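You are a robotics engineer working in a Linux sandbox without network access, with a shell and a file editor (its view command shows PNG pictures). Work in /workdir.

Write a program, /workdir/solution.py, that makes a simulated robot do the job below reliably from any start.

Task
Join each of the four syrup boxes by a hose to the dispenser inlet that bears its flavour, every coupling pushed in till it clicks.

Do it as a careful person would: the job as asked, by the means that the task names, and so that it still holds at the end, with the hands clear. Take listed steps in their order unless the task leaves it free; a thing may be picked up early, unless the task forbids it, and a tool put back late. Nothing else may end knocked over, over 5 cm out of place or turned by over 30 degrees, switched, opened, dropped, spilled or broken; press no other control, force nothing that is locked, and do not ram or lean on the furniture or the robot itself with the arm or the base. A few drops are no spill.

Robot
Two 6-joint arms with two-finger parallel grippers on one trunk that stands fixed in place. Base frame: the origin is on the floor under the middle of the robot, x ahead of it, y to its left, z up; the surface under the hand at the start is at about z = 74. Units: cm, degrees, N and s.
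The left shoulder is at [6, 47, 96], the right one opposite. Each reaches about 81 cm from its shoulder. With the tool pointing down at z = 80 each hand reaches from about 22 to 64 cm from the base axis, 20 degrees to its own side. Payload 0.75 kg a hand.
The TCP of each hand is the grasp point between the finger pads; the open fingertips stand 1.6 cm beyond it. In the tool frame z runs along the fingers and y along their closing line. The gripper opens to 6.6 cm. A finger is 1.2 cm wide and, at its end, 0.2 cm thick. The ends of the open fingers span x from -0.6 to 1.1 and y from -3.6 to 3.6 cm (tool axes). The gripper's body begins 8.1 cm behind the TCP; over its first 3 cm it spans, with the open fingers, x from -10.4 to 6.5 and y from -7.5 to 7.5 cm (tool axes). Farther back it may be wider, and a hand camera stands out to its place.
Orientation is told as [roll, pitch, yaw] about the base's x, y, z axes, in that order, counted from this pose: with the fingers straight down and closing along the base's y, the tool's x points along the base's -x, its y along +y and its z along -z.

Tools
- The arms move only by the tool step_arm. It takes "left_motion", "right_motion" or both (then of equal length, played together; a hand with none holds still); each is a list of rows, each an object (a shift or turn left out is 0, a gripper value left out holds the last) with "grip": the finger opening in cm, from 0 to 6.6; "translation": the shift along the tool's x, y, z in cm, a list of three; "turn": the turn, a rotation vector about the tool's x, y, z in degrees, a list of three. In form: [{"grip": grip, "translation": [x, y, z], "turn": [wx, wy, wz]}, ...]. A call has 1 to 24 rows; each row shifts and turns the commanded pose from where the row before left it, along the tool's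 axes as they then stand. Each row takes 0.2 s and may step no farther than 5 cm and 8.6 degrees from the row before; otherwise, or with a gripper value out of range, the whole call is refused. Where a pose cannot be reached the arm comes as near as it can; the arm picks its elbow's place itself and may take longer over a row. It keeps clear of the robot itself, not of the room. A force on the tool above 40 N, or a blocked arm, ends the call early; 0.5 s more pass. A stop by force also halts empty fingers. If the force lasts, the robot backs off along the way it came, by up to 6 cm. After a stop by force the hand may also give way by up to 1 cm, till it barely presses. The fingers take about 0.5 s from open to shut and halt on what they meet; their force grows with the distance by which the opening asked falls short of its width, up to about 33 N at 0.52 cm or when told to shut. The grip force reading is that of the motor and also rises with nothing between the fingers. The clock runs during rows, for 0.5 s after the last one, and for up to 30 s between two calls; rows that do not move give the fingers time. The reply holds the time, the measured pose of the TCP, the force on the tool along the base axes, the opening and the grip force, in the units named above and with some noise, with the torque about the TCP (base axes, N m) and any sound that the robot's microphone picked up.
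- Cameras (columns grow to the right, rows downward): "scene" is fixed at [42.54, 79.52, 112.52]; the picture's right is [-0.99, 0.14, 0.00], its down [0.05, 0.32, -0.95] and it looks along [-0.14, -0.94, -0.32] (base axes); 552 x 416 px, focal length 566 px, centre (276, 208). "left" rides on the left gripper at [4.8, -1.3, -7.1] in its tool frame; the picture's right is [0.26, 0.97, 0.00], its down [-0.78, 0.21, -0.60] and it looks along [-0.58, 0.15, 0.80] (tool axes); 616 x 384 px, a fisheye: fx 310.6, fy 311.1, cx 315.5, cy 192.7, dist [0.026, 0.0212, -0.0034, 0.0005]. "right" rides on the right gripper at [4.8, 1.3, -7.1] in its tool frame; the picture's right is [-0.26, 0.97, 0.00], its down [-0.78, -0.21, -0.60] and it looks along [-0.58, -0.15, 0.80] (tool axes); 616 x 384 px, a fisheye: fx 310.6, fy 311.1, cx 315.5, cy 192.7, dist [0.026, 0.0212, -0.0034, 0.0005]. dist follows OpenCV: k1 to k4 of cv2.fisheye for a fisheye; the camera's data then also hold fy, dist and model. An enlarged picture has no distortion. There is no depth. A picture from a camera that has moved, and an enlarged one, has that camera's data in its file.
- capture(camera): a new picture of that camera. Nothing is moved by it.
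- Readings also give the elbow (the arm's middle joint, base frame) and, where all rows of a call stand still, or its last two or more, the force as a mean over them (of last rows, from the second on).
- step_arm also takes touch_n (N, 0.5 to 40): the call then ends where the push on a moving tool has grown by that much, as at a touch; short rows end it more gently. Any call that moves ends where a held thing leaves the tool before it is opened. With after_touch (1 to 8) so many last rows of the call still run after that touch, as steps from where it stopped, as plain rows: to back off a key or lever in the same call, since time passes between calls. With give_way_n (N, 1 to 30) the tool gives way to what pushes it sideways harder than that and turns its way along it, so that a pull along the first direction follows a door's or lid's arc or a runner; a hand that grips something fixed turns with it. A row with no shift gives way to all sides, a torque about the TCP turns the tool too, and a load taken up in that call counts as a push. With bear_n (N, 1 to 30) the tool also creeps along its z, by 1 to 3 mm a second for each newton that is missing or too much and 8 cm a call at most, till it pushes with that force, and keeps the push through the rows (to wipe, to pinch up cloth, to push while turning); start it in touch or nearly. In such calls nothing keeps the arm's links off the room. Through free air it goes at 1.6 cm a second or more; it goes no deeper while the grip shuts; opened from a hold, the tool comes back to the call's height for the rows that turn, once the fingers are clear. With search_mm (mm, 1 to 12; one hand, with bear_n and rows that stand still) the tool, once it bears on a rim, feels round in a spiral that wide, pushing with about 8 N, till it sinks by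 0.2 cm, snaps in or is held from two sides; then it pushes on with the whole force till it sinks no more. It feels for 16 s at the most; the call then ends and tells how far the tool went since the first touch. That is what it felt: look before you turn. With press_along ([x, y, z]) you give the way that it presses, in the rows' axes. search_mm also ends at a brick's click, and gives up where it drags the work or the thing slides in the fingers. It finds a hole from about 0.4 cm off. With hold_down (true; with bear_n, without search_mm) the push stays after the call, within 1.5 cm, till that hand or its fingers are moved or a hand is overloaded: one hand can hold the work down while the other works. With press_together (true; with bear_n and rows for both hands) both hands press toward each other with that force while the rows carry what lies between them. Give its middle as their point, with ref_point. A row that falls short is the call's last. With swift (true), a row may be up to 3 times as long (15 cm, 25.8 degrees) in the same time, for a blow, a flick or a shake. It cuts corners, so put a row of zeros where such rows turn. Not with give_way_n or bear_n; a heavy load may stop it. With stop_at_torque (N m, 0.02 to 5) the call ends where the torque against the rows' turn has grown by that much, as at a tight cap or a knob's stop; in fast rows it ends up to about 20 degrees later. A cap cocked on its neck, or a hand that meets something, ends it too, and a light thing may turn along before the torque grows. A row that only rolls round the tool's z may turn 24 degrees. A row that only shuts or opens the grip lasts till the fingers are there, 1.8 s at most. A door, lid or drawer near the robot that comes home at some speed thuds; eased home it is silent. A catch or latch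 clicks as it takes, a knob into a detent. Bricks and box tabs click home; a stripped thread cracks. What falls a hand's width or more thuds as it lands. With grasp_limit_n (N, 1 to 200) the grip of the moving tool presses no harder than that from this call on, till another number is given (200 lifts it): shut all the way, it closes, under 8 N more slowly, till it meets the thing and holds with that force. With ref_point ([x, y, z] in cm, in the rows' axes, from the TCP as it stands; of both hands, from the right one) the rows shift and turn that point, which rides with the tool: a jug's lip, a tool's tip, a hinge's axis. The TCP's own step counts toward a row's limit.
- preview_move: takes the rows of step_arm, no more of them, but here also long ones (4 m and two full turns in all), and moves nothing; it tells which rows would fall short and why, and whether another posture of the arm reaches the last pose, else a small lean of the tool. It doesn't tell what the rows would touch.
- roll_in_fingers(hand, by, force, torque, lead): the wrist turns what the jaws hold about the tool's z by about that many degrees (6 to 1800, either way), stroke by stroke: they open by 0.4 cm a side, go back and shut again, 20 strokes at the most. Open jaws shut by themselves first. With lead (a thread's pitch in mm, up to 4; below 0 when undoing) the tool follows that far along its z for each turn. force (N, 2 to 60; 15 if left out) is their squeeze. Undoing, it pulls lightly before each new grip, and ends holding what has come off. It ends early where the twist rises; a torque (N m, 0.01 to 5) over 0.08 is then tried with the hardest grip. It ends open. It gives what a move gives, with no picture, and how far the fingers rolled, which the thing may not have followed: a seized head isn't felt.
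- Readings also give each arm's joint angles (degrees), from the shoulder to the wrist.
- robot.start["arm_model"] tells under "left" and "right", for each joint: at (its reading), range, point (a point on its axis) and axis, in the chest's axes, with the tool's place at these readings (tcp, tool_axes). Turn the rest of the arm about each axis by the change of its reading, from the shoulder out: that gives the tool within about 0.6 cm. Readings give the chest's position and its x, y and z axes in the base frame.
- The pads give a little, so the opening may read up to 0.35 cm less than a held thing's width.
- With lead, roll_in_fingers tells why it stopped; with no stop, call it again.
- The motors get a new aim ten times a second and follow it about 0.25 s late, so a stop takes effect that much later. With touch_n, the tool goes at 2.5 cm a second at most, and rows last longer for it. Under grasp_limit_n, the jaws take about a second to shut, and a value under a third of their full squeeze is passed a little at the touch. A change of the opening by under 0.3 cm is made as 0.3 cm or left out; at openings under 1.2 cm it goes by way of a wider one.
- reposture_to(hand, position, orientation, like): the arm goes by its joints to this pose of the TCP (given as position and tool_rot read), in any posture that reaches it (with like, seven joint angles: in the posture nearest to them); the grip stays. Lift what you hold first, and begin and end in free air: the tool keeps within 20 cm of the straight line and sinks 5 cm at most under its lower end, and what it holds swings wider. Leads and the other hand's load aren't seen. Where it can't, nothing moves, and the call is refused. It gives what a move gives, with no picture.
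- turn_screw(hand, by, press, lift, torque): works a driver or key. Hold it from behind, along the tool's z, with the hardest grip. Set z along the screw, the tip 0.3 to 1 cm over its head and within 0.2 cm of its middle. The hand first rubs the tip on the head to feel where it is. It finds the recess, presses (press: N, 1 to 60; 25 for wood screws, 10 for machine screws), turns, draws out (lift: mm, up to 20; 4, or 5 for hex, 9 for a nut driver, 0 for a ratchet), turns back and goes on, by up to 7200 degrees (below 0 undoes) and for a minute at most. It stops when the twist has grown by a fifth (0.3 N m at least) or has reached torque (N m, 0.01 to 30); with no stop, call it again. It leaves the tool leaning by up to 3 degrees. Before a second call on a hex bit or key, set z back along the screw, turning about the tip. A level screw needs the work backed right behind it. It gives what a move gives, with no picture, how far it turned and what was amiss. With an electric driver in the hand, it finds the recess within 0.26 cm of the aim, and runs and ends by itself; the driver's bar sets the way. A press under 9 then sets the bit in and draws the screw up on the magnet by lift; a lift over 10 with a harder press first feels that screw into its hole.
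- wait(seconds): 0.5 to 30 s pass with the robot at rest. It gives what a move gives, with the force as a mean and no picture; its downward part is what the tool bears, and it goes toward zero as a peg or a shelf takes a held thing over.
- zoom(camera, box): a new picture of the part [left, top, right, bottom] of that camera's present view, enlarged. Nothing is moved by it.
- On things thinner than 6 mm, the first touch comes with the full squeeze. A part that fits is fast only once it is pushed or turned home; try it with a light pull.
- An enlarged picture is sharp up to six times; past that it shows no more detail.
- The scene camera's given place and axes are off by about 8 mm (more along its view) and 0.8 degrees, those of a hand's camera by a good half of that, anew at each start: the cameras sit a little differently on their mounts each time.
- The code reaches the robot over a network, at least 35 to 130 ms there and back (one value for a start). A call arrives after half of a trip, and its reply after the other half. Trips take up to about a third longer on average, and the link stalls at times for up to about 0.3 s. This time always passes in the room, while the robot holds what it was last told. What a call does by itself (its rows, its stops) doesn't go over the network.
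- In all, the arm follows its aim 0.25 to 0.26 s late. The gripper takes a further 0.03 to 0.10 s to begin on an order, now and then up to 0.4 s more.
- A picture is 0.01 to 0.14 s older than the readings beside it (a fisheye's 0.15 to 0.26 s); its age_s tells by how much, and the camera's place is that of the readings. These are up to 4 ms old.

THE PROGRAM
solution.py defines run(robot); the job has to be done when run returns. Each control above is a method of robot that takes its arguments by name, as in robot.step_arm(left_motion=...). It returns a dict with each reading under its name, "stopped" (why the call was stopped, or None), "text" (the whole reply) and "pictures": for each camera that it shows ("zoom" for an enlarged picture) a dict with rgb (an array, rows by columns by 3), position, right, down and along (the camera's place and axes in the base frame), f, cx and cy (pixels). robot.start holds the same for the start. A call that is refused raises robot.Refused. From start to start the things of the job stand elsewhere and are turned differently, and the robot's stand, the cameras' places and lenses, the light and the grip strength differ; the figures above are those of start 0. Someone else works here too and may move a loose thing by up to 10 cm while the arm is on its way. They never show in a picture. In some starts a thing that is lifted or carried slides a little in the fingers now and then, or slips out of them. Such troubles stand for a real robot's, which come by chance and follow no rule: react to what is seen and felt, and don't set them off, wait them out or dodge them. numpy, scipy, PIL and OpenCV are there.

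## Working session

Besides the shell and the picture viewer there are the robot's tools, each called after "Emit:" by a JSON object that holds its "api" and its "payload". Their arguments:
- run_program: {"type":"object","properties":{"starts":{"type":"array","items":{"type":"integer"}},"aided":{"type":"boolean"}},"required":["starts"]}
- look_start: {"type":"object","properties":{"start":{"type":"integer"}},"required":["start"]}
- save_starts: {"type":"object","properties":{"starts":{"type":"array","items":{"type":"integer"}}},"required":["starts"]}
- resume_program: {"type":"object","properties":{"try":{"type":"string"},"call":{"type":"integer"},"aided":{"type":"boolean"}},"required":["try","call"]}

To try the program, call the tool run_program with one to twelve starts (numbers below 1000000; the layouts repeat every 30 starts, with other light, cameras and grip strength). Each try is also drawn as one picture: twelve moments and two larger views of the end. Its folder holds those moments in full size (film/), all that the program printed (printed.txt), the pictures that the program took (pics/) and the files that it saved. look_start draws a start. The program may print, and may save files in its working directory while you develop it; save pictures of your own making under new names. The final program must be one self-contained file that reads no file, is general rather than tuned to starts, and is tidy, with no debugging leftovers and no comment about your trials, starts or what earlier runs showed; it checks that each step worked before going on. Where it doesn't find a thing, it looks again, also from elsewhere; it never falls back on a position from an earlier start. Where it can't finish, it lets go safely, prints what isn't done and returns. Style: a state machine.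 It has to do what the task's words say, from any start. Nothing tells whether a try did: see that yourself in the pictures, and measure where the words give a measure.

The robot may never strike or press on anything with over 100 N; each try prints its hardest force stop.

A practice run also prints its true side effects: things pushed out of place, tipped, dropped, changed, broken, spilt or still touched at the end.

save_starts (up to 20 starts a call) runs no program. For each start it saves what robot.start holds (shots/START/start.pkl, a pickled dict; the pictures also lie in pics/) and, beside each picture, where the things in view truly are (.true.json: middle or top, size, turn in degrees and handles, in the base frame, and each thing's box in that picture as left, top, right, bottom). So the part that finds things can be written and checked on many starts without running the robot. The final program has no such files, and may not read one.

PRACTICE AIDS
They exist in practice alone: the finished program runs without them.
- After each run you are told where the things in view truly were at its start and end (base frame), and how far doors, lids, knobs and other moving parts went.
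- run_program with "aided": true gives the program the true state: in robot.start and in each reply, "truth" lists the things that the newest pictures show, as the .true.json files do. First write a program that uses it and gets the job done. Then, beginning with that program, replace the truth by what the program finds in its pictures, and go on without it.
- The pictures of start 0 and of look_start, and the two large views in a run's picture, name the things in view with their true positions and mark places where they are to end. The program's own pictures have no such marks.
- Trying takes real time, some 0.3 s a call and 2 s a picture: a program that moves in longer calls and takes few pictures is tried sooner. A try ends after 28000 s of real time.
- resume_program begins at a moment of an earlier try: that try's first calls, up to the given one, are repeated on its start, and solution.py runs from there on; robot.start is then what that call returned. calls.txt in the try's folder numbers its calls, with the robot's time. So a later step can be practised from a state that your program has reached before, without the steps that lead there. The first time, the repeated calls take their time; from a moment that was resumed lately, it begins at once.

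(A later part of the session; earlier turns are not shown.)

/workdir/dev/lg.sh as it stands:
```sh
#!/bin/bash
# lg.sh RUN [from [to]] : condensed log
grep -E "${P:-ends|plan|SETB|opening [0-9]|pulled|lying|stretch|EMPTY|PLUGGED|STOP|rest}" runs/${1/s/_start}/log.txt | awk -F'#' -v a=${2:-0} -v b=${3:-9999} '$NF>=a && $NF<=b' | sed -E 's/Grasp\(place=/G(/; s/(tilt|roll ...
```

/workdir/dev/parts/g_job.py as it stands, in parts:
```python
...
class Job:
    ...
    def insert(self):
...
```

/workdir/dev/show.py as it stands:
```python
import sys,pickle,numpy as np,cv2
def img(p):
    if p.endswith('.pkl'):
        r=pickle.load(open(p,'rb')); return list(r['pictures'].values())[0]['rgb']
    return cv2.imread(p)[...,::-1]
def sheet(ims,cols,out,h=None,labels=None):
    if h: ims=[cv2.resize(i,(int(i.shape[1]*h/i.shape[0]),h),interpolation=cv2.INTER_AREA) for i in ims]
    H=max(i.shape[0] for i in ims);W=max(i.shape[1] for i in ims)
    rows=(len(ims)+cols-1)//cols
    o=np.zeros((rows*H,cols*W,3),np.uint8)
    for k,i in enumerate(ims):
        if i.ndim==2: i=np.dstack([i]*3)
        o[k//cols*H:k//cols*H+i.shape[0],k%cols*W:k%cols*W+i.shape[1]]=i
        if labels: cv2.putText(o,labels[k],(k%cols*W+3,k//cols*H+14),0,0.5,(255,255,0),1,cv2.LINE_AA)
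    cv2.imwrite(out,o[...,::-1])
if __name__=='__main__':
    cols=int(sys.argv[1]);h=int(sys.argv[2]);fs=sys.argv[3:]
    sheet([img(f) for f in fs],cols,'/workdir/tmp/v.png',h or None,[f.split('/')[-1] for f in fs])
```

```bash
cd /workdir; cat dev/parts/f_hand.py dev/parts/c_arm.py
```

```text
# ------------------------------------------------------------------ handling a coupling

def hover(arm, goal, **options):
    """Goes to a pose by way of the height at which the hand clears the boxes."""
    above = goal.raised_to(CARRY_HEIGHT + 2)
    arm.follow(arm.route(arm.aim, above if arm.reaches(above) else goal) + [goal], **options)


def look_from_above(arm, survey, coupling, grasp):
    """How far off the survey this arm finds a coupling, when it looks from just above it."""
    middle, forward = coupling.at(COUPLING.middle), coupling.axis if grasp.backward else -coupling.axis
    for tilt, roll in sorted(itertools.product((0, 12, 25, 35), (0, 12, -12, 24, -24)), key=np.linalg.norm):
        axes = hand_axes(forward, tilt, roll)
        pose = Pose(middle - axes @ (arm.camera + [-8, 0, 22]), axes).raised_to(CARRY_HEIGHT + 1)
        if arm.reaches(pose, spare=1) and survey.obstacles.hand_clearance(pose, 6.6) > 2.5:
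            break
    else:
        raise Setback('there is no room to look at the coupling')
    hover(arm, pose, grip=6.6)
    area = HoseMap([arm.picture()], middle - 10, middle + 10)
    offset, likeness = area.offset_from(survey.map, middle)
    note('  above', tilt, roll, offset, likeness)
    keep('above', area, coupling, offset)
    if likeness < 0.4:
        raise Setback('the hoses no longer lie as they did')
    return offset


class Covered(Setback):
    """A close look does not show a coupling in the open."""


def see_coupling(arm, guess, roughly):
    """A lying coupling, from a close look at where it is guessed to be, `roughly` or by an earlier look."""
    middle, level = guess.at(COUPLING.middle), unit(guess.axis * LEVEL)
    picture = arm.close_up(arm.picture(), middle, 5 if roughly else 4)
    axes = axes_near(level, (-12, -6, 0, 6, 12), (-12, -6, 0, 5, 10, 15))
    for sideways, deep, axes in [(1.8, 1.5, axes), (2.8, 2, axes)] if roughly else [(0.6, 0.5, [guess.axis]), (0.8, 1.5, axes)]:
        found, share = locate(picture, COUPLING, guess, shifts_in_view(picture, middle, sideways, deep), axes)
        note('  lying', found.origin - guess.origin, found.axis, share)
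        if share > 0.7 and found.at(COUPLING.middle)[2] < middle[2] + 2.3:
            return found
    raise Covered('the coupling does not lie open where it was')


def see_stretch(arm, guess, roughly):
    """Likewise a stretch of hose."""
    middle, left = guess.at(COUPLING.middle), axes_along(guess.axis)[1]
    area = HoseMap([arm.picture()], middle - 8, middle + 8)
    options = [lying(middle + aside * left, axis) for axis in axes_near(guess.axis, range(-12, 13, 4))
               for aside in np.linspace(-1, 1, 41) * (2 if roughly else 0.8)]
    found = max(options, key=lambda stretch: area.whiteness(stretch) - 0.1 * distance(stretch, guess))
    note('  stretch', found.at(3.1) - middle, area.whiteness(found))
    keep('above', area, found, 0)
    if area.whiteness(found) < 0.5:
        raise Setback('the hose does not lie where it was')
    return found


def approach(arm, survey, coupling, grasp):
    """Brings the open fingers over a surveyed coupling; returns that as the hand finds it."""
    coupling = coupling.shifted(look_from_above(arm, survey, coupling, grasp))
    hover(arm, backed_off(grasp.pose(coupling), 5.5), grip=4.2)
    return (see_stretch if grasp.on_hose else see_coupling)(arm, coupling, roughly=True)


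def descend(arm, goal, upward, lowest):
    """Lowers the fingers in short steps until they touch something or are down; returns their height above the goal."""
    for _ in range(20):
        height = (arm.pose.position - goal.position) @ upward
        note('   down', arm.pose.position - goal.position, arm.force)
        if arm.force @ upward > 7:
            arm.follow([arm.aim.shifted(0.25 * upward)])
            break
        if height < lowest + 0.2:
            break
        arm.correct(goal.shifted(max(lowest, height - (0.55 if height > 0.6 else 0.25)) * upward))
    return height


def take(arm, coupling, grasp):
    """Grips a lying coupling from just above it; returns how it lies in the tool's axes."""
    arm.correct(backed_off(grasp.pose(coupling), 3.2))
    coupling = (see_stretch if grasp.on_hose else see_coupling)(arm, coupling, roughly=False)
    goal, upward = grasp.pose(coupling), grasp.upward(coupling)
    arm.correct(goal.shifted(2.4 * upward), grip=grasp.opening)
    # A hose is so thin that the fingertips have to touch the table.
    if descend(arm, goal, upward, -1.2 if grasp.on_hose else 0) > 0.75:
        raise Setback('a finger has come down on something')
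    arm.grip(0, grasp_limit_n=8 if grasp.on_hose else 200)
    note('  opening', arm.opening)
    check_grip(arm, grasp)
    return coupling.to_tool(arm.pose)


def lift(arm, held, grasp):
    lifted = arm.aim.shifted(2 * UP)
    back = 2 * held.to_base(arm.pose).axis + UP
    arm.follow([lifted, lifted.shifted(back), backed_off(lifted, 5).raised_to(CARRY_HEIGHT)], step=2.5)
    check_grip(arm, grasp)


def pull(arm, tug):
    """Draws the gripped hose along, just above the table and the other hoses."""
    offset, poses = arm.aim.position - tug.grasp.pose(tug.stretch).position, [arm.aim.shifted(TUG_HEIGHT * UP)]
    for pose in tug.way:
        poses += arm.route(poses[-1], pose.shifted(offset))
    arm.follow(poses, step=2)
    note('  pulled', arm.opening, arm.pose.position - poses[-1].position)


def check_grip(arm, grasp):
    least, most = (0.25, 1.2) if grasp.on_hose else (1.45, 2.0)
    if not least < arm.opening < most:
        raise Setback('the fingers do not hold what they should')


def lay_down(arm, place, grasp):
    goal = grasp.pose(place)
    hover(arm, goal.shifted(3 * UP), step=3)
    arm.correct(goal.shifted(1.5 * UP))
    arm.correct(goal.shifted(0.3 * UP))
    note('  laid', arm.pose.position - goal.position)


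def let_go(arm):
    """Opens the fingers a little and draws them off upward."""
    arm.aim = arm.aim if np.linalg.norm(arm.aim.position - arm.pose.position) < 5 else arm.pose
    arm.grip(np.clip(arm.opening, 3.0, 6.6), grasp_limit_n=200)
    if arm.aim.position[2] < CARRY_HEIGHT:
        clear = backed_off(arm.aim, 5)
        arm.follow([clear, clear.raised_to(CARRY_HEIGHT + 2)], step=2.5)


def see_held(arm, picture, held):
    """The coupling between the fingers, in the tool's axes; where it is not to be made out, it stays as it was `held`."""
    guess = held.to_base(arm.pose)
    coupling, share = refine(picture, COUPLING, guess)
    if share < 0.65:
        shifts = grid(np.arange(-1.4, 1.41, 0.1), np.arange(-0.4, 0.41, 0.1), np.arange(-0.9, 0.91, 0.15))
        pitched = [turn(np.radians(pitch) * arm.pose.axes[:, 1]) @ guess.axis for pitch in range(-30, 31, 5)]
        coupling, share = max((coupling, share), locate(picture, COUPLING, guess, shifts @ axes_along(guess.axis), pitched),
                              key=lambda fit: fit[1])
    coupling = coupling.to_tool(arm.pose)
    note('  held', coupling, share)
    between_fingers = abs(coupling.at(COUPLING.middle)[1]) < 0.35 and abs(coupling.axis[1]) < 0.2
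    return coupling if share > LEAST_SHARE and between_fingers else held


def fingertip_view(arm, overview):
    return arm.close_up(overview, overview.eye + 10 * overview.ray((320, 175)), 3.8)


def search_socket(arm, overview, flavour, guess):
    """The socket of this flavour near the guess, as the overview shows it, or None."""
    middle = guess.at(SOCKET.middle)
    spots = overview.point(np.reshape(colour_spots(overview, flavour, overview.pixels_per_cm(middle), 0.06), (-1, 2)), middle[2])
    for spot in sorted(spots, key=lambda spot: np.linalg.norm(spot - middle))[:2]:
        if np.linalg.norm(spot - middle) < 13:
            socket = fit_socket(arm.close_up(overview, spot, 3.5), flavour, spot, guess.axis, (-16, -8, 0, 8, 16), 2.5)
            note('  spot', spot - middle, socket)
            if socket is not None:
                return socket
    return None


def find_socket(arm, held, flavour, guess, roll):
    """Carries the coupling to above the socket and looks for it; returns the hold and the socket as seen from there."""
    axes = plugging_pose(held, guess, 0, roll).axes
    for sight in ((-4.5, -7, 20), (-4.5, 7, 20), (-10, -9, 24), (-2, 9, 24)):
        pose = Pose(guess.origin - axes @ (arm.camera + np.multiply(sight, [1, -arm.side, 1])), axes).raised_to(CARRY_HEIGHT)
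        if arm.reaches(pose):
            arm.travel(pose, step=3.5)
            overview = arm.picture()
            socket = search_socket(arm, overview, flavour, guess)
            if socket is not None:
                return see_held(arm, fingertip_view(arm, overview), held), socket
    raise Setback('the socket is not to be seen')


class Plugging:
    """Leads a held coupling into a socket by sight, and presses it home."""

    def __init__(self, arm, held, socket, flavour, roll):
        self.arm, self.held, self.socket, self.roll = arm, held, socket, roll
        front = self.pose(4.5)
        arm.travel(front.shifted(front.axes @ [0, -1.2 * arm.side, 0] + 0.7 * UP), step=3)
        self.overview, middle = arm.picture(), socket.at(SOCKET.middle)
        self.socket = fit_socket(arm.close_up(self.overview, middle, 3.5), flavour, middle, socket.axis, range(-10, 11, 5), 1.5)
        if self.socket is None:
            raise Setback('the socket is lost from sight')
        self.lags, self.twist = {}, 0

    def pose(self, gap, twist=0):
        return plugging_pose(self.held, self.socket, gap, self.roll + twist)

    def tip(self):
        """How deep the tip is in the socket, and how far off its axis."""
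        depth, *aside = axes_along(self.socket.axis) @ (self.arm.pose.to_base(self.held.origin) - self.socket.origin)
        return depth, np.linalg.norm(aside)

    def measure(self, settled):
        """Fits the coupling and, unless that hides it, the socket anew in one picture; a `settled` socket keeps its axis."""
        picture = fingertip_view(self.arm, self.overview)
        self.held = see_held(self.arm, picture, self.held)
        coupling = self.held.to_base(self.arm.pose)
        options = dict(fixed_axis=settled, covered=lambda points: COUPLING.hides(coupling, picture.eye, points))
        fit = refine(picture, SOCKET, self.socket, **options)
        if 0 < fit[1] < 0.7:
            shifts = shifts_in_view(picture, self.socket.at(SOCKET.middle), 0.8, 0.5)
            axes = axes_near(self.socket.axis, (0,) if settled else (-5, 0, 5))
            fit = max(fit, locate(picture, SOCKET, self.socket, shifts, axes, **options), key=lambda fit: fit[1])
        if fit[1] > LEAST_SHARE:
            self.socket = fit[0]
        note('  socket', *fit, 'tip', *self.tip(), np.degrees(axes_along(self.socket.axis) @ -coupling.axis)[1:])

    def rehearse(self):
        """Twists to and fro in free air, to learn how the joints lag either way."""
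        for twist in (-TWIST, TWIST, -TWIST):
            self.arm.follow([self.pose(3, twist)], step=3)
            self.lags[twist] = self.arm.lag()
        self.arm.follow([self.pose(3)], step=3)

    def line_up(self):
        for gap in (2.4, 1.7, 1.1, 0.5, 0.35, 0.25):
            self.arm.correct(self.pose(gap))
            self.measure(settled=gap < 1.5)
            if gap < 1 and self.tip()[1] < 0.1:
                return

    def enter(self):
        """Pushes straight on from before the mouth; returns whether the tip has gone in."""
        arm = self.arm
        arm.correct(self.pose(0.05))
        lag, axis = arm.lag(), self.socket.axis
        for force in (3, 6, 9, 12, 15, 18):
            pose = self.pose(-np.clip(self.tip()[0] + 0.15, 0, STEM_LENGTH))
            arm.follow([arm.pressing(pose, lag, force * axis, self.socket.origin)], step=3)
            note('   straight', force, *self.tip(), np.array(arm.reply[arm.name + '_force']))
            if self.tip()[0] > 0.7 or self.tip()[1] > 0.5:
                break
        self.measure(settled=True)
        return self.tip()[0] > 0.3 and self.tip()[1] < 0.25

    def strokes(self, forces):
        """Presses with these forces in turn while twisting to and fro, which eases the seal; yields after each stroke."""
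        arm = self.arm
        for force, twist in itertools.product(forces, (TWIST, -TWIST, TWIST, -TWIST)):
            gap = -min(self.tip()[0], STEM_LENGTH + 0.3)
            arm.follow([arm.pressing(self.pose(gap, angle), self.lags[twist], force * self.socket.axis, self.socket.origin)
                        for angle in np.linspace(self.twist, twist, 5)], step=3)
            self.twist = twist
            note('   stroke', force, twist, *self.tip(), np.array(arm.reply[arm.name + '_force']), arm.clicks)
            yield

    def ease_off(self):
        arm = self.arm
        arm.follow([arm.pressing(arm.pose, np.mean(list(self.lags.values()), 0), np.zeros(3), self.socket.origin)], step=3)

    def press_home(self):
        """Returns whether the coupling has clicked home; if not, it is out of the socket again."""
        clicks = self.arm.clicks
        if self.enter() and self.arm.clicks == clicks:
            for _ in self.strokes((12, 14, 16, 18, 20, 22, 24)):
                if self.arm.clicks > clicks or self.tip()[1] > 0.7:
                    break
        if self.arm.clicks > clicks:
            self.ease_off()
            return True
        self.draw_out()
        return False

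    def draw_out(self):
        if self.tip()[0] > 0.3 and not any(self.tip()[0] < 0 for _ in self.strokes((-6, -10, -14, -17, -20))):
            self.ease_off()
            raise Stuck('the coupling neither clicks nor comes out')
        self.arm.follow([self.pose(1.5, self.twist), self.pose(3)], step=2)
        self.twist = 0


class Stuck(Setback):
    """The coupling sits in a socket, so the hand must not carry it off."""

# ------------------------------------------------------------------ the arms

# The hand's housing, its rail, the motor with the wrist, and the camera: from and to along each of the tool's axes.
HAND_BODY = np.concatenate([grid(*(np.linspace(low, high, int((high - low) / 2.5) + 2) for low, high in part)) for part in (
    [(-10.4, -5), (-2.4, 2.4), (-14, -9.3)], [(-3, 3), (-7.5, 7.5), (-10.5, -7.6)],
    [(-3.3, 3), (-3, 3), (-28, -10)], [(3.5, 7), (-3.3, 3.3), (-10, -6.5)])])


class Arm:
    """One arm: its kinematics, its newest readings and the pose that it is told to keep."""
    JOINTS = [0, 1, 3, 4, 5, 6]
    STIFFNESS = np.array([75, 230, 250, 55, 90, 17]) * 100.0
    REACH = 58.5
    LEAST_WRIST_BEND = np.radians(14)
    TRUNK_FRONT, TRUNK_TOP = 16.8, 90

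    def __init__(self, robot, name):
        self.robot, self.name = robot, name
        self.side = 1 if name == 'left' else -1
        model = robot.start['arm_model'][name]
        chest = Pose(np.array(robot.start['chest position']), np.array(robot.start['chest axes']).T)
        self.home_angles = np.radians(model['at'])[self.JOINTS]
        self.limits = np.radians(model['range'])[self.JOINTS]
        self.pivots = chest.to_base(np.array(model['point'])[self.JOINTS])
        self.hinges = unit(np.array(model['axis'])[self.JOINTS] @ chest.axes.T)
        self.home = Pose(chest.to_base(np.array(model['tcp'])), chest.axes @ np.array(model['tool_axes']).T)
        self.shoulder = self.pivots[1]
        self.wrist = self.home.to_tool(self.pivots[4])
        self.clicks = 0
        self.read(robot.start)
        self.aim = self.pose
        self.camera = self.pose.to_tool(np.array(robot.start['pictures'][name]['position']))
        self.camera_error, self.calibrated = np.zeros(3), False

    def read(self, reply):
        self.reply = reply
        self.clicks += 'snap' in reply['text']
        rotation = Rotation.from_euler('xyz', reply[self.name + '_tool_rot'], degrees=True).as_matrix()
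        self.pose = Pose(np.array(reply[self.name + '_position']), rotation @ HAND_DOWN)
        self.angles = np.radians(reply[self.name + '_joint angles'])[self.JOINTS]
        self.opening, self.force = reply[self.name + '_opening'], np.array(reply[self.name + '_force'])

    def forward(self, angles):
        """The tool's pose and the Jacobian at these joint angles."""
        rotation, shift, hinges, pivots = np.eye(3), np.zeros(3), [], []
        steps = turn(self.hinges * (angles - self.home_angles)[:, None])
        for hinge, pivot, step in zip(self.hinges, self.pivots, steps):
            hinges.append(rotation @ hinge)
            pivots.append(rotation @ pivot + shift)
            rotation = rotation @ step
            shift = pivots[-1] - rotation @ pivot
        pose = Pose(rotation @ self.home.position + shift, rotation @ self.home.axes)
        return pose, np.c_[np.cross(hinges, pose.position - pivots), hinges].T

    def solve(self, pose):
        """The joint angles for a pose, with the elbow up and the wrist bent downward."""
        angles = self.home_angles.copy()
        now, wanted = self.pivots[4] - self.shoulder, pose.to_base(self.wrist) - self.shoulder
        angles[0] += self.hinges[0, 2] * (np.arctan2(wanted[1], wanted[0]) - np.arctan2(now[1], now[0]))
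        for _ in range(6):
            reached, jacobian = self.forward(angles)
            wrist = reached.to_base(self.wrist)
            slopes = jacobian[:3, :3] + np.cross(jacobian[3:, :3].T, wrist - reached.position).T
            angles[:3] += np.clip(np.linalg.solve(slopes, self.shoulder + wanted - wrist), -0.6, 0.6)
        angles[3:] = 0
        straight, jacobian = self.forward(angles)
        forearm, hinge, fingers = jacobian[3:, 3:].T
        frame = np.array([forearm, hinge, np.cross(forearm, hinge)])
        rest = frame @ pose.axes @ straight.axes.T @ frame.T
        angles[3:] = Rotation.from_matrix(rest).as_euler('XYX') * [1, 1, np.sign(forearm @ fingers)]
        return angles

    def stretch(self, pose):
        return np.linalg.norm(pose.to_base(self.wrist) - self.shoulder)

    def reaches(self, pose, spare=0.0):
        x, _, z = pose.to_base(HAND_BODY).T
        blocked = (x < self.TRUNK_FRONT + 0.4 * spare) & (z < self.TRUNK_TOP) | (z < TABLE + 1.5)
        if blocked.any() or not 22 < self.stretch(pose) < self.REACH - spare:
            return False
        angles = self.solve(pose)
        margins = 0.1 + spare * np.array([0, 0, 0, 0, 0, 0.15])
        within = (angles > self.limits[:, 0] + margins) & (angles < self.limits[:, 1] - margins)
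        return within.all() and angles[4] > self.LEAST_WRIST_BEND + np.radians(3 * spare)

    def route(self, start, goal):
        """Poses along a smooth motion of the joints that does not sag below the straight way."""
        first, last = self.solve(start), self.solve(goal)
        count = int(np.degrees(np.abs(last - first).max()) / 4) + 1
        poses = []
        for share in np.arange(1, count) / count:
            height = start.position[2] + share * (goal.position[2] - start.position[2])
            poses.append(self.forward(first + share * (last - first))[0].raised_to(height))
        return poses + [goal]

    def follow(self, poses, step=4.5, grip=None, **options):
        """Goes straight from pose to pose. Any stop but an awaited touch is a setback."""
        rows, aims = [], [self.aim]
        for goal in poses:
            start = aims[-1]
            shift, spin = goal.position - start.position, turn_vector(start.axes.T @ goal.axes)
            count = int(max(np.linalg.norm(shift) / step, np.linalg.norm(spin) / np.radians(1.8 * step))) + 1
            for _ in range(count):
                rows.append({'translation': list(shift @ aims[-1].axes / count), 'turn': list(np.degrees(spin) / count)})
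                aims.append(Pose(aims[-1].position + shift / count, aims[-1].axes @ turn(spin / count)))
        rows.append({})
        if grip is not None:
            rows[0]['grip'] = grip
        for first in range(0, len(rows), 24):
            self.read(self.robot.step_arm(**{self.name + '_motion': rows[first:first + 24]}, **options))
            if 'lies on the row' in self.reply['text']:
                way = unit(aims[-1].position - aims[0].position)
                self.aim = aims[0].shifted((self.pose.position - aims[0].position) @ way * way)
                return
            if self.reply['stopped'] or 'out of reach' in self.reply['text']:
                note('STOP', self.name, self.reply['stopped'], self.pose.position, aims[-1].position)
                self.aim = self.pose
                raise Setback(self.reply['stopped'] or 'a pose is out of reach')
        self.aim = aims[-1]

    def travel(self, goal, **options):
        self.follow(self.route(self.aim, goal), **options)

    def correct(self, goal, **options):
        """Moves the aim by what the readings lack of the goal, which makes up for friction and sag."""
        aim = Pose(self.aim.position + goal.position - self.pose.position, goal.axes @ self.pose.axes.T @ self.aim.axes)
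        self.follow([aim], step=1.5, **options)

    def renew_aim(self):
        """Tells the robot the aim outright, since rows only add to an aim that stops may have changed."""
        angles = Rotation.from_matrix(self.aim.axes @ HAND_DOWN).as_euler('xyz', degrees=True)
        self.read(self.robot.reposture_to(hand=self.name, position=list(self.aim.position), orientation=list(angles),
                                          like=self.reply[self.name + '_joint angles']))

    def grip(self, opening, **options):
        self.follow([], grip=opening, **options)

    def lag(self):
        """By how much friction and load keep each joint from its aim."""
        return self.solve(self.aim) - self.solve(self.pose)

    def pressing(self, pose, lag, force, point):
        """The aim at which the soft joints, held at this pose and lagging so, exert this force through this point."""
        angles = self.solve(pose)
        torques = self.forward(angles)[1].T @ np.r_[force, np.cross(point - pose.position, force)]
        return self.forward(angles + lag + torques / self.STIFFNESS)[0]

    def calibrate_camera(self):
        """Learns from a picture of the open fingers where the camera really sits on the hand."""
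        picture = Picture(self.robot.capture(camera=self.name)['pictures'][self.name])
        picture.eye, picture.axes = self.pose.to_tool(picture.eye), picture.axes @ self.pose.axes
        shifts = grid(*[np.arange(-1.8, 1.81, 0.15)] * 3)
        line, share = locate(picture, Fingers(self.opening), Line(np.zeros(3), X), shifts, [X], 0.12, fixed_axis=True)
        if share > 0.6:
            self.camera, self.camera_error, self.calibrated = picture.eye - line.origin, line.origin, True
        note('  camera', self.name, line.origin, share)

    def develop(self, data):
        picture = Picture(data)
        picture.eye -= self.pose.axes @ self.camera_error
        picture.leave_out(Fingers(self.opening), self.pose)
        return picture

    def picture(self):
        return self.develop(self.robot.capture(camera=self.name)['pictures'][self.name])

    def close_up(self, overview, point, radius):
        """An enlarged picture of the surroundings of a point in the overview."""
        half = np.clip(radius * overview.pixels_per_cm(point), 52, 150)
        centre = np.clip(overview.project(point), half, overview.size - half)
        box = [int(value) for value in (*(centre - half), *(centre + half))]
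        return self.develop(self.robot.zoom(camera=self.name, box=box)['pictures']['zoom'])
```

```bash
cd /workdir; python3 dev/sum.py 039 | cut -c1-260; cat dev/maps.py; cat dev/dbg.py
```

```text
== 039_start0
 | gb m0 L OK | gi m7 L shift | gi m28 R OK | lb m4 L TUG#47 !!lb m- choose no coupling seen #52 | lb m3 L TUG#53 !!look sockets are not in sight #58 !!look sockets are not in sight #59 !!look sockets are not in sight #60 !!look sockets are not in sight #61 !!
== 039_start10
 | gb m6 L OK | gi m17 R OK | lb m0 R shift !!go_to_coupling coupling does not lie open wh #48 | lb m5 L TUG#49 | lb m16 L TUG#54 | lb m5 L !!pick stopped in row 6 (left hand): held thin #63 | lb m5 L p3.9 OK | li m4 L TUG#83 !!pick pose out of reach #87 | li 
== 039_start12
 | mb m2 R OK | mi m20 R TUG#22 | mi m16 R shift | mi m29 L !!go_to_coupling coupling does not lie open wh #36 | mi m29 R TUG#37 | mi m24 R shift | mi m32 L OK | pb m3 R TUG#67 | pb m4 R OK | pi m20 R !!go_to_coupling coupling does not lie open wh #96 | pi m21
== 039_start16
 | mb m2 R OK | mi m11 R TUG#22 | mi m17 R TUG#27 !!go_to_coupling hoses no longer lie as they d #29 | mi m15 R TUG#30 | mi m16 R TUG#35 | mi m16 R TUG#40 | mi m17 R TUG#45 | mi m16 R TUG#50 | mi m16 R TUG#55 | mi m16 R TUG#60 | mi m14 L TUG#65 | mi m16 R TUG#
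== 039_start21
 | gb m1 L OK | gi m11 L shift | gi m32 L shift | gi m44 R OK(13,12) | lb m5 L TUG#71 | lb m4 L OK | li m18 L TUG#95 | li m1 L TUG#100 | li m19 R TUG#105 !!look stopped in row 4 (right hand): force on #109 !!look stopped in row 2 (right hand): force on #109 !!
== 039_start4
 | mb m2 R OK | mi m9 L OK | pb m3 R TUG#43 | pb m5 R OK | pi m19 R OK | gb m2 L OK !!m2 choose it not clear which coupling ends hose #117 | gi m1 L shift ? | gi m0 L TUG#123 ? | gi m2 L TUG#128 | gi m9 L WRONG#133 !!go_to_coupling coupling does not lie open w
"""maps.py RUN:i,j,k ... : sheet of the i-th maps (or #N: last picture of kind map at or before N; dN: that picture)"""
import sys,glob,os
sys.path.insert(0,'/workdir/dev')
from show import sheet,img
fs=[]
for a in sys.argv[3:]:
    run,idx=a.split(':'); run=run.replace('s','_start'); M=sorted(glob.glob(f'/workdir/runs/{run}/d*_map.jpg'))
    for i in idx.split(','):
        if i[0]=='d': fs+=glob.glob(f'/workdir/runs/{run}/d{int(i[1:]):03d}_*')
        elif i[0]=='#': fs.append([m for m in M if int(os.path.basename(m)[1:4])<=int(i[1:])+1][-1])
        else: fs.append(M[int(i)])
if os.path.exists('/workdir/tmp/v.png'): os.remove('/workdir/tmp/v.png')
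sheet([img(f) for f in fs],int(sys.argv[1]),'/workdir/tmp/v.png',int(sys.argv[2]),[f.split('_start')[1].split('_')[0] for f in fs])
# ---- development helpers
import pickle
np.set_printoptions(precision=2, suppress=True, linewidth=220)
def fmt(a):
    if isinstance(a, Line): return f'L({a.origin} {a.axis})'
    if isinstance(a, (float, np.floating)): return f'{a:.2f}'
    return str(a)
def note(*a):
    with open('log.txt', 'a') as f: print(*[fmt(x) for x in a], f'#{_count[0]}', file=f)
_count = [0]
def save_img(name, rgb):
    _count[0] += 1
    cv2.imwrite(f'd{_count[0]:03d}_{name}.jpg', rgb[..., ::-1], [1, 88])
def draw_fit(picture, shape, line, text=''):
    im = (255 * (picture.rgb / 255.) ** 0.7).astype('u1').copy()
    im[~picture.clear, 2] = 120
    for u in picture.project(shape.outline(line, picture.eye)[0]):
        if np.isfinite(u).all() and np.abs(u).max() < 5000: cv2.circle(im, (int(u[0]), int(u[1])), 1, (255, 0, 0), -1)
    cv2.putText(im, text, (5, 40), 0, 0.8, (255, 255, 0), 2)
    return im
_locate, _refine, _inside = locate, refine, [0]
def locate(picture, shape, *a, **k):
    _inside[0] = 1; r = _locate(picture, shape, *a, **k); _inside[0] = 0
    if r[1] < 0.65 and shape in (SOCKET, COUPLING):
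        st = {**{k: v for k, v in picture.__dict__.items() if k not in ('log', 'rgb', 'clear')}, 'rgb': cv2.imencode('.png', picture.rgb)[1], 'clear': np.packbits(picture.clear)}
        pickle.dump((st, shape is SOCKET, tuple(a[0])), open(f'l{_count[0] + 1:03d}.pkl', 'wb'))
    save_img('loc_' + ('S' if shape is SOCKET else 'C'), draw_fit(picture, shape, r[0], f'{r[1]:.2f}')); return r
def refine(picture, shape, *a, **k):
    r = _refine(picture, shape, *a, **k)
    if not _inside[0]: save_img('ref_' + ('S' if shape is SOCKET else 'C'), draw_fit(picture, shape, r[0], f'{r[1]:.2f}'))
    return r
def truth_marks(things, C=None, S=None):
    C = [] if C is None else C; S = {} if S is None else S
    for t in things:
        if t['name'] == 'syrup hose': hose = t
        if 'coupling' in t['name']:
            c = np.array(t['centre']); k = np.array(hose['corners']); d = np.linalg.norm(k - c, axis=1); a = unit(k[d.argmin()] - c)
            if d.min() < 3.2 and not any(np.linalg.norm(o.at(2.85) - c) < 1 for o in C): C.append(Line(c - 2.85 * a, a))
        if 'box' in t['name']:
            a = heading(np.radians(t['yaw'] + 90)); S[t['name'].split()[0], 'box'] = Line(np.array([*t['centre'][:2], 78.2]) - 11.6 * a, a)
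        if 'disp' in t['name']:
            for n, dy in zip(('mint', 'lemon', 'grape', 'peach'), (7.5, 2.5, -2.5, -7.5)): S[n, 'inlet'] = Line(np.array([t['centre'][0] - 11.6, t['centre'][1] + dy, 78.2]), X)
    return C, S

def topdown(m, im=None, k=2):
    if im is None: im=np.clip(np.exp(m.log)-15,0,255).astype('u1')
    elif im.ndim==2: im=np.dstack([(np.clip(im,0,1)*255).astype('u1')]*3)
    out=cv2.resize(np.ascontiguousarray(np.swapaxes(im,0,1)[::-1,::-1]),None,fx=k,fy=k)
    def px(p):
        c=(np.asarray(p)[...,:2]-m.low)/m.CELL*k
        return np.stack([out.shape[1]-c[...,1],out.shape[0]-c[...,0]],-1).round().astype(int)
    return out,px
_kept = {}
def draw_survey(s, ends=(), coupling=None, text=''):
    im, px = topdown(s.map, k=1.5)
    for k, l in s.sockets.items(): cv2.line(im, px(s.map.image_of(l.origin)), px(s.map.image_of(l.at(2))), (0, 0, 0), 1)
    for c in s.loose: cv2.circle(im, px(c.at(3.1)), 1 + int(2.5 * s.certainty(c)), (0, 160, 0), -1)
    cv2.line(im, px([s.edge, -99]), px([s.edge, 99]), (255, 128, 0), 1)
    for hose, col in zip(ends[:2], ((255, 0, 0), (0, 0, 255))):
        if len(hose.path) > 1: cv2.polylines(im, [px(hose.path)], False, col, 1)
    for path, end, cost in ends[:3]:
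        cv2.putText(im, f'{cost:.0f}', px(end.at(-1.5)), 0, .5, (255, 255, 0), 1)
    if coupling is not None: cv2.circle(im, px(coupling.at(3.1)), 13, (255, 0, 255), 1)
    cv2.putText(im, text, (5, im.shape[0] - 8), 0, .55, (255, 255, 0), 2)
    return im
_truths = []
_picture = Arm.picture
def _pic(self):
    r = self.robot.capture(camera=self.name); _truths.append(r.get('truth')); del _truths[:-5]
    return self.develop(r['pictures'][self.name])
Arm.picture = _pic
def true_hoses(truths):
    H = {}
    for t in truths:
        if isinstance(t, dict): t = t.get('things') or sum([v for v in t.values() if isinstance(v, list)], [])
        hose = None
        for x in t or []:
            if x['name'] == 'syrup hose':
                c = np.array(x['centre']); hose = next((k for k in H if np.linalg.norm(c - k) < 0.6), tuple(c)); H.setdefault(hose, [])
            if 'coupling' in x['name'] and hose is not None and not any(np.linalg.norm(np.array(x['centre']) - o) < 0.6 for o in H[hose]): H[hose].append(np.array(x['centre']))
    return list(H.values())
def judge(j):
    H = _kept.get('truth')
    if not H or j.grasp.on_hose: return ''
    p = j.coupling.at(2.85); d, h, c = min(((np.linalg.norm((c - p)[:2]) + 3 * (c[2] > 77.5), i, k) for i, h in enumerate(H) for k, c in enumerate(h)))
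    other = [o for k, o in enumerate(H[h]) if k != c]; low = [o for h in H for o in h if o[2] < 73]
    good = (other and np.linalg.norm(other[0] - j.survey.plugged[j.anchor].at(2.85)) < 5) if j.anchor else not (other and other[0][2] > 77.9)
    return f'true {d:.1f} ' + ('' if good and d < 4.5 else 'WRONG ') + ('LOW' if low else '')
def keep(what, *a):
    if what == 'survey':
        pictures, j, side = a; _count[0] += 1; _kept.pop('ends', None); _kept['truth'] = true_hoses(_truths)
        state = [{**{k: v for k, v in p.__dict__.items() if k not in ('log', 'rgb', 'clear')}, 'rgb': cv2.imencode('.png', p.rgb)[1], 'clear': np.packbits(p.clear)} for p in pictures]
        pickle.dump(dict(pictures=state, known={k: tuple(v) for k, v in j.sockets.items()}, plugged=set(j.plugged), side=side, truth=_kept['truth'], correction=j.corrections[side],
                         target=j.target, hint=j.hint and (tuple(j.hint.place), j.hint.weight)), open(f's{_count[0]:03d}.pkl', 'wb'))
        note('  survey', f's{_count[0]:03d}')
    if what == 'ends': _kept['ends'] = a[1]
    if what == 'plan':
        j, arm = a; note('  judge', judge(j))
        im = draw_survey(j.survey, _kept.get('ends', ()), j.coupling, f'{_count[0] + 1} {j.target[0]} {j.target[1]} {arm.name} {j.after_pick.__name__}')
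        if j.grasp.on_hose:
            px = topdown(j.survey.map, k=1.5)[1]; t = j.tug; g = t.stretch.at(3.1); cv2.polylines(im, [px([g] + [p.position for p in t.way])], False, (0, 255, 255), 2); cv2.line(im, px(t.outcome.at(1)), px(t.outcome.at(5.7)), (0, 255, 0), 2)
        save_img('map', im)
    if what == 'above':
        area, c, off = a; im, px = topdown(area, k=3); cv2.line(im, px(c.shifted(off).origin), px(c.shifted(off).at(5.7)), (255, 0, 0), 1); save_img('above', im)
    if what == 'final':
        j = a[0]; print('rounds', j.rounds, 'setbacks', j.attempt, 'plugged', len(j.plugged)); pairs = set()
        for side in (1, -1):
            try:
                j.survey_side(side); save_img('map', draw_survey(j.survey, text='final'))
                for h in _kept['truth']:
                    keys = [min(j.sockets, key=lambda k: np.linalg.norm(j.sockets[k].at(-1.4) - c)) if abs(c[2] - 78.2) < 0.25 else ('loose', '') for c in h]
                    if len(keys) == 2: pairs.add(' '.join(sorted(k[0][:2] + k[1][:1] for k in keys)))
            except Setback as e: note('final', e)
        note('PAIRS', sorted(pairs)); j.use(j.arms[1])

Job.MOST_ROUNDS = 28
_recover = Job.recover
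def _rec(self, *a):
    if self.attempt >= 8: self.rounds = 99
    return _recover(self, *a)
Job.recover = _rec
```

View /workdir/runs/039_start0/film.png

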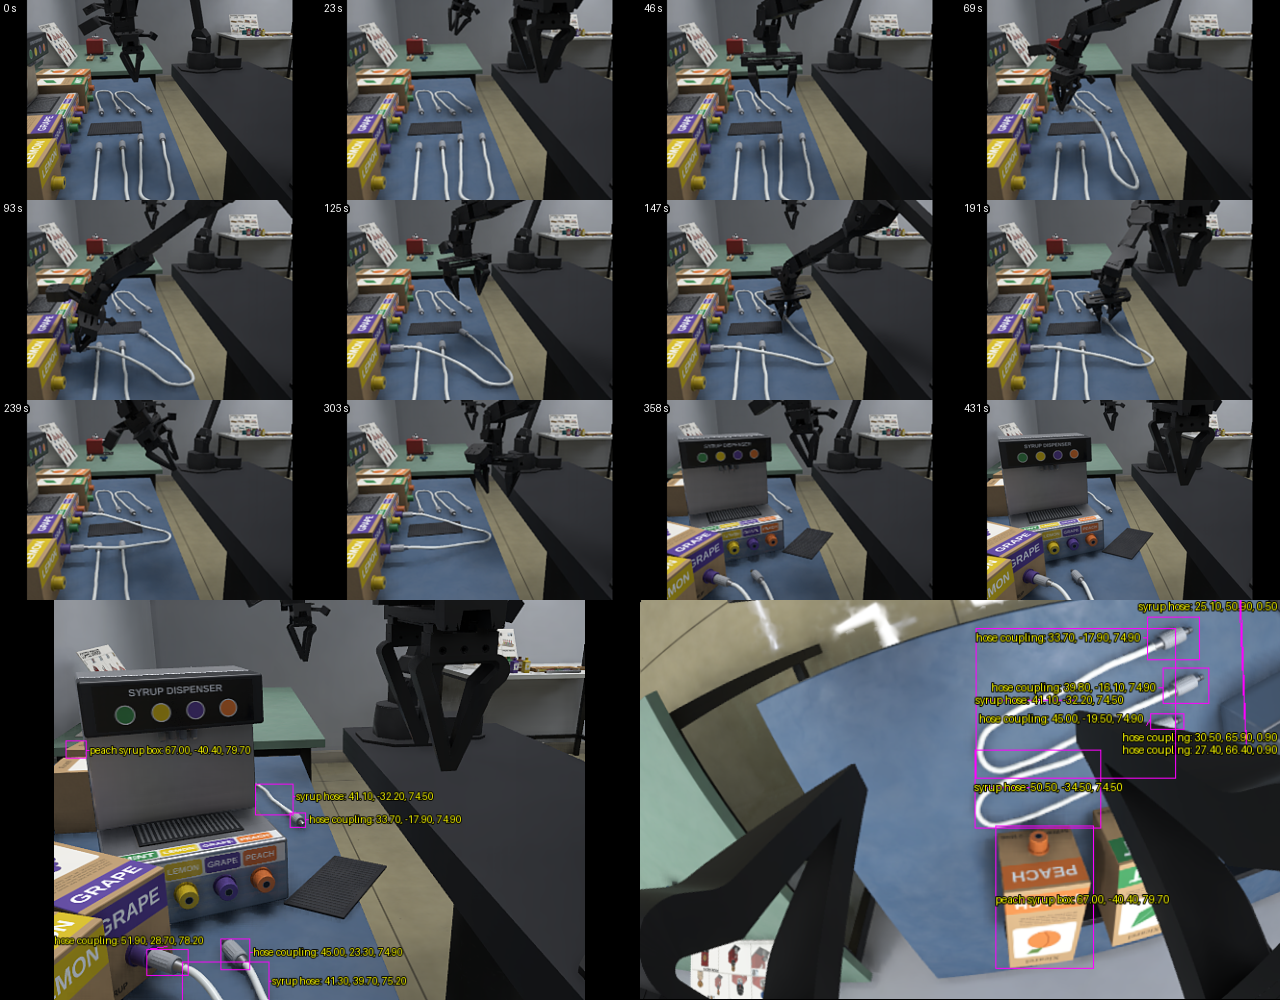

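```bash
cd /workdir; dev/lg.sh 039s0 44 56 | cut -c1-220; grep -n "" runs/039_start0/calls.txt | sed -n '175,215p' | cut -c1-200; python3 dev/maps.py 4 330 039s0:3,d48,d49,d50,d51,4
```

```text
PLUGGED ('grape', 'inlet') #46
 ends 1.2@[50.12 9.19] 5.2@[43.72 8.79] 14.7@[48.9 33.99] 32.0@[48.2 15.09] #47
 plan 1.75 left L([43.1 37.4 74.9] [-0.31 -0.95 0. ]) G(3.1, 0, 0, 3, False, True) draw_free #47
 stretch [ 0.1 -0.03 0. ] 0.72 #49
 stretch [0. 0. 0.] 0.71 #50
 opening 0.65 #51
 pulled 0.63 [-0.15 0.22 -0.08] #51
 ends #52
SETBACK choose no coupling is to be seen #52
 ends 26.7@[-33.36 32.66] 29.3@[-32.22 15.87] 32.8@[54.77 0.97] 54.7@[26.45 32.47] #53
 plan 4.35 left L([28.65 4.52] [0.65 0.76 0. ]) G(3.1, 0, 0, 3, True, True) draw_free #53
 stretch [-0.08 0.06 0. ] 0.76 #55
 stretch [-0.06 0.05 0. ] 0.76 #56
175:175 220.4 s zoom
176:176 222.3 s step_arm
177:177 224.1 s step_arm
178:178 225.9 s step_arm
179:179 227.6 s step_arm
180:180 228.8 s step_arm
181:181 229.8 s step_arm
182:182 231.7 s step_arm
183:183 235.7 s step_arm
184:184 238.8 s step_arm
185:185 238.9 s capture
186:186 240.3 s step_arm
187:187 240.3 s capture
188:188 241.7 s step_arm
189:189 241.8 s capture
190:190 243.2 s step_arm
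191:191 243.2 s capture
192:192 244.8 s step_arm
193:193 244.9 s capture
194:194 254.1 s step_arm
195:195 254.1 s capture
196:196 256.0 s step_arm
197:197 256.1 s capture
198:198 257.3 s step_arm
199:199 257.4 s capture
200:200 258.6 s step_arm
201:201 259.6 s step_arm
202:202 260.6 s step_arm
203:203 261.5 s step_arm
204:204 262.5 s step_arm
205:205 263.5 s step_arm
206:206 264.4 s step_arm
207:207 266.6 s step_arm
208:208 271.0 s step_arm
209:209 271.9 s step_arm
210:210 274.1 s step_arm
211:211 277.6 s step_arm
212:212 277.7 s capture
213:213 279.1 s step_arm
214:214 279.1 s capture
215:215 280.5 s step_arm
```

View /workdir/tmp/v.png

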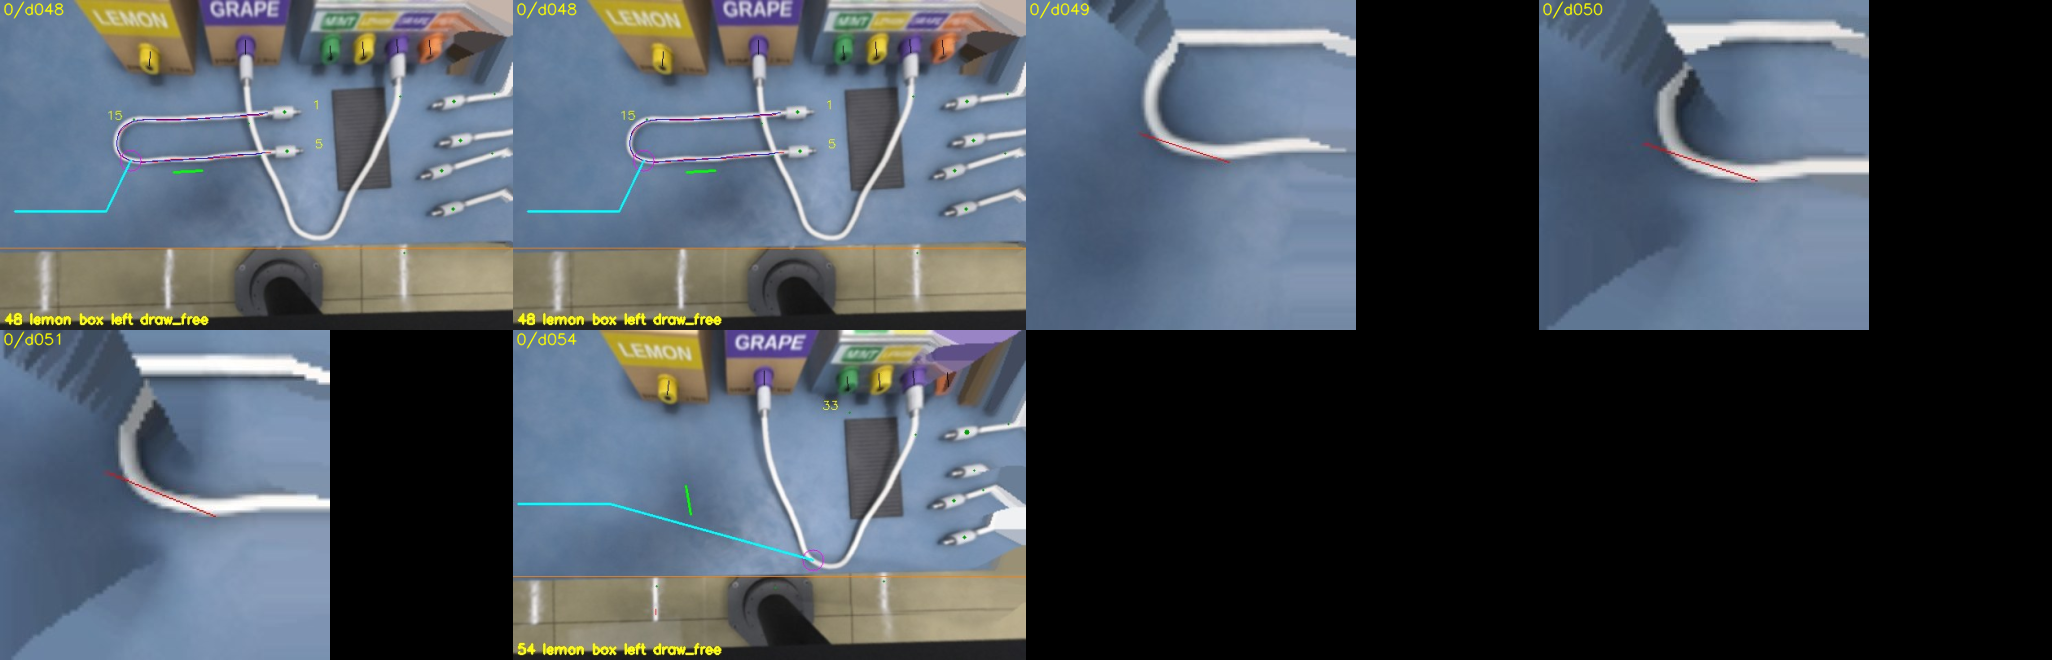

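```bash
cd /workdir; ls runs/039_start0/ | head -100 | tr '\n' ' '; echo; ls runs/039_start0/pics | tr '\n' ' ' | cut -c1-3000; ls runs/039_start0/film; cat runs/039_start0/printed.txt | head -30
```

```text
calls.txt d001_loc_C.jpg d002_loc_C.jpg d004_map.jpg d005_above.jpg d006_loc_C.jpg d007_loc_C.jpg d008_loc_S.jpg d009_ref_C.jpg d010_loc_C.jpg d011_loc_S.jpg d012_ref_C.jpg d013_ref_S.jpg d014_ref_C.jpg d015_ref_S.jpg d016_ref_C.jpg d017_ref_S.jpg d018_ref_C.jpg d019_ref_S.jpg d020_ref_C.jpg d021_ref_S.jpg d023_map.jpg d024_above.jpg d025_loc_C.jpg d026_loc_C.jpg d028_map.jpg d029_above.jpg d030_loc_C.jpg d031_loc_C.jpg d032_loc_S.jpg d033_ref_C.jpg d034_loc_C.jpg d035_loc_S.jpg d036_ref_C.jpg d037_ref_S.jpg d038_loc_S.jpg d039_ref_C.jpg d040_ref_S.jpg d041_ref_C.jpg d042_ref_S.jpg d043_ref_C.jpg d044_ref_S.jpg d045_ref_C.jpg d046_ref_S.jpg d048_map.jpg d049_above.jpg d050_above.jpg d051_above.jpg d054_map.jpg d055_above.jpg d056_above.jpg d057_above.jpg d067_map.jpg film film.png l008.pkl log.txt pics printed.txt s003.pkl s022.pkl s027.pkl s047.pkl s052.pkl s053.pkl s058.pkl s059.pkl s060.pkl s061.pkl s062.pkl s063.pkl s064.pkl s065.pkl s066.pkl solution.py 
000_left.json 000_left.png 000_right.json 000_right.png 000_scene.json 000_scene.png 003_left.json 003_left.png 004_left.json 004_left.png 007_left.json 007_left.png 009_left.json 009_left.png 011_left.json 011_left.png 014_left.json 014_left.png 018_right.json 018_right.png 019_right.json 019_right.png 021_right.json 021_right.png 023_right.json 023_right.png 025_right.json 025_right.png 028_right.json 028_right.png 032_left.json 032_left.png 034_left.json 034_left.png 036_left.json 036_left.png 038_left.json 038_left.png 041_left.json 041_left.png 044_left.json 044_left.png 046_left.json 046_left.png 047_zoom.json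 047_zoom.png 050_left.json 050_left.png 051_zoom.json 051_zoom.png 067_left.json 067_left.png 068_zoom.json 068_zoom.png 069_zoom.json 069_zoom.png 072_left.json 072_left.png 073_zoom.json 073_zoom.png 080_zoom.json 080_zoom.png 082_zoom.json 082_zoom.png 084_zoom.json 084_zoom.png 086_zoom.json 086_zoom.png 092_zoom.json 092_zoom.png 107_left.json 107_left.png 110_left.json 110_left.png 112_left.json 112_left.png 114_left.json 114_left.png 116_left.json 116_left.png 119_left.json 119_left.png 121_left.json 121_left.png 122_zoom.json 122_zoom.png 125_left.json 125_left.png 126_zoom.json 126_zoom.png 145_left.json 145_left.png 147_left.json 147_left.png 149_left.json 149_left.png 151_left.json 151_left.png 153_left.json 153_left.png 158_right.json 158_right.png 161_right.json 161_right.png 162_zoom.json 162_zoom.png 164_right.json 164_right.png 165_zoom.json 165_zoom.png 180_right.json 180_right.png 181_zoom.json 181_zoom.png 182_zoom.json 182_zoom.png 184_right.json 184_right.png 185_zoom.json 185_zoom.png 192_zoom.json 192_zoom.png 194_zoom.json 194_zoom.png 196_zoom.json 196_zoom.png 198_zoom.json 198_zoom.png 203_zoom.json 203_zoom.png 215_left.json 215_left.png 217_left.json 217_left.png 219_left.json 219_left.png 221_left.json 221_left.png 223_left.json 223_left.png 226_left.json 226_left.png 228_left.json 228_left.png 230_left.json 230_left.png 244_left.json 244_left.png 246_left.json 246_left.png 248_left.json 248_left.png 250_left.json 250_left.png 252_left.json 252_left.png 256_left.json 256_left.png 258_left.json 258_left.png 260_left.json 260_left.png 262_left.json 262_left.png 264_left.json 264_left.png 267_left.json 267_left.png 269_left.json 269_left.png 271_left.json 271_left.png 288_left.json 288_left.png 290_left.json 290_left.png 292_left.json 292_left.png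 295_left.json 295_left.png 297_left.json 297_left.png 300_left.json 300_left.png 302_left.json 302_left.png 304_left.json 304_left.png 306_left.json 306_left.png 308_left.json 308_left.png 311_left.json 311_left.png 313_left.json 313_left.png 316_left.json 316_left.png 318_left.json 318_left.png 320_left.json 320_left.png 323_left.json 323_left.png 325_left.json 325_left.png 327_left.json 327_left.png 329_left.json 329_left.png 331_left.json 331_left.png 334_left.json 334_left.png 336_left.json 336_left.png 339_left.json 339_left.png 341_left.json 341_left.png 343_
00_0s.png
01_23s.png
02_46s.png
03_69s.png
04_93s.png
05_125s.png
06_147s.png
07_191s.png
08_239s.png
09_303s.png
10_358s.png
11_431s.png
rounds 100 setbacks 8 plugged 2
Not done: no coupling has clicked into the lemon box.
Not done: no coupling has clicked into the lemon inlet.
Not done: no coupling has clicked into the mint box.
Not done: no coupling has clicked into the mint inlet.
Not done: no coupling has clicked into the peach box.
Not done: no coupling has clicked into the peach inlet.
```

```bash
cd /workdir; python3 - <<'E'
import sys; sys.path.insert(0,'dev')
from show import sheet,img
fs=[f'runs/039_start0/pics/{n}_left.png' for n in (226,230,244,246,250,252)]
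sheet([img(f) for f in fs],3,'tmp/v.png',384,[f[-12:] for f in fs])
E
```

```text
(no output)
```

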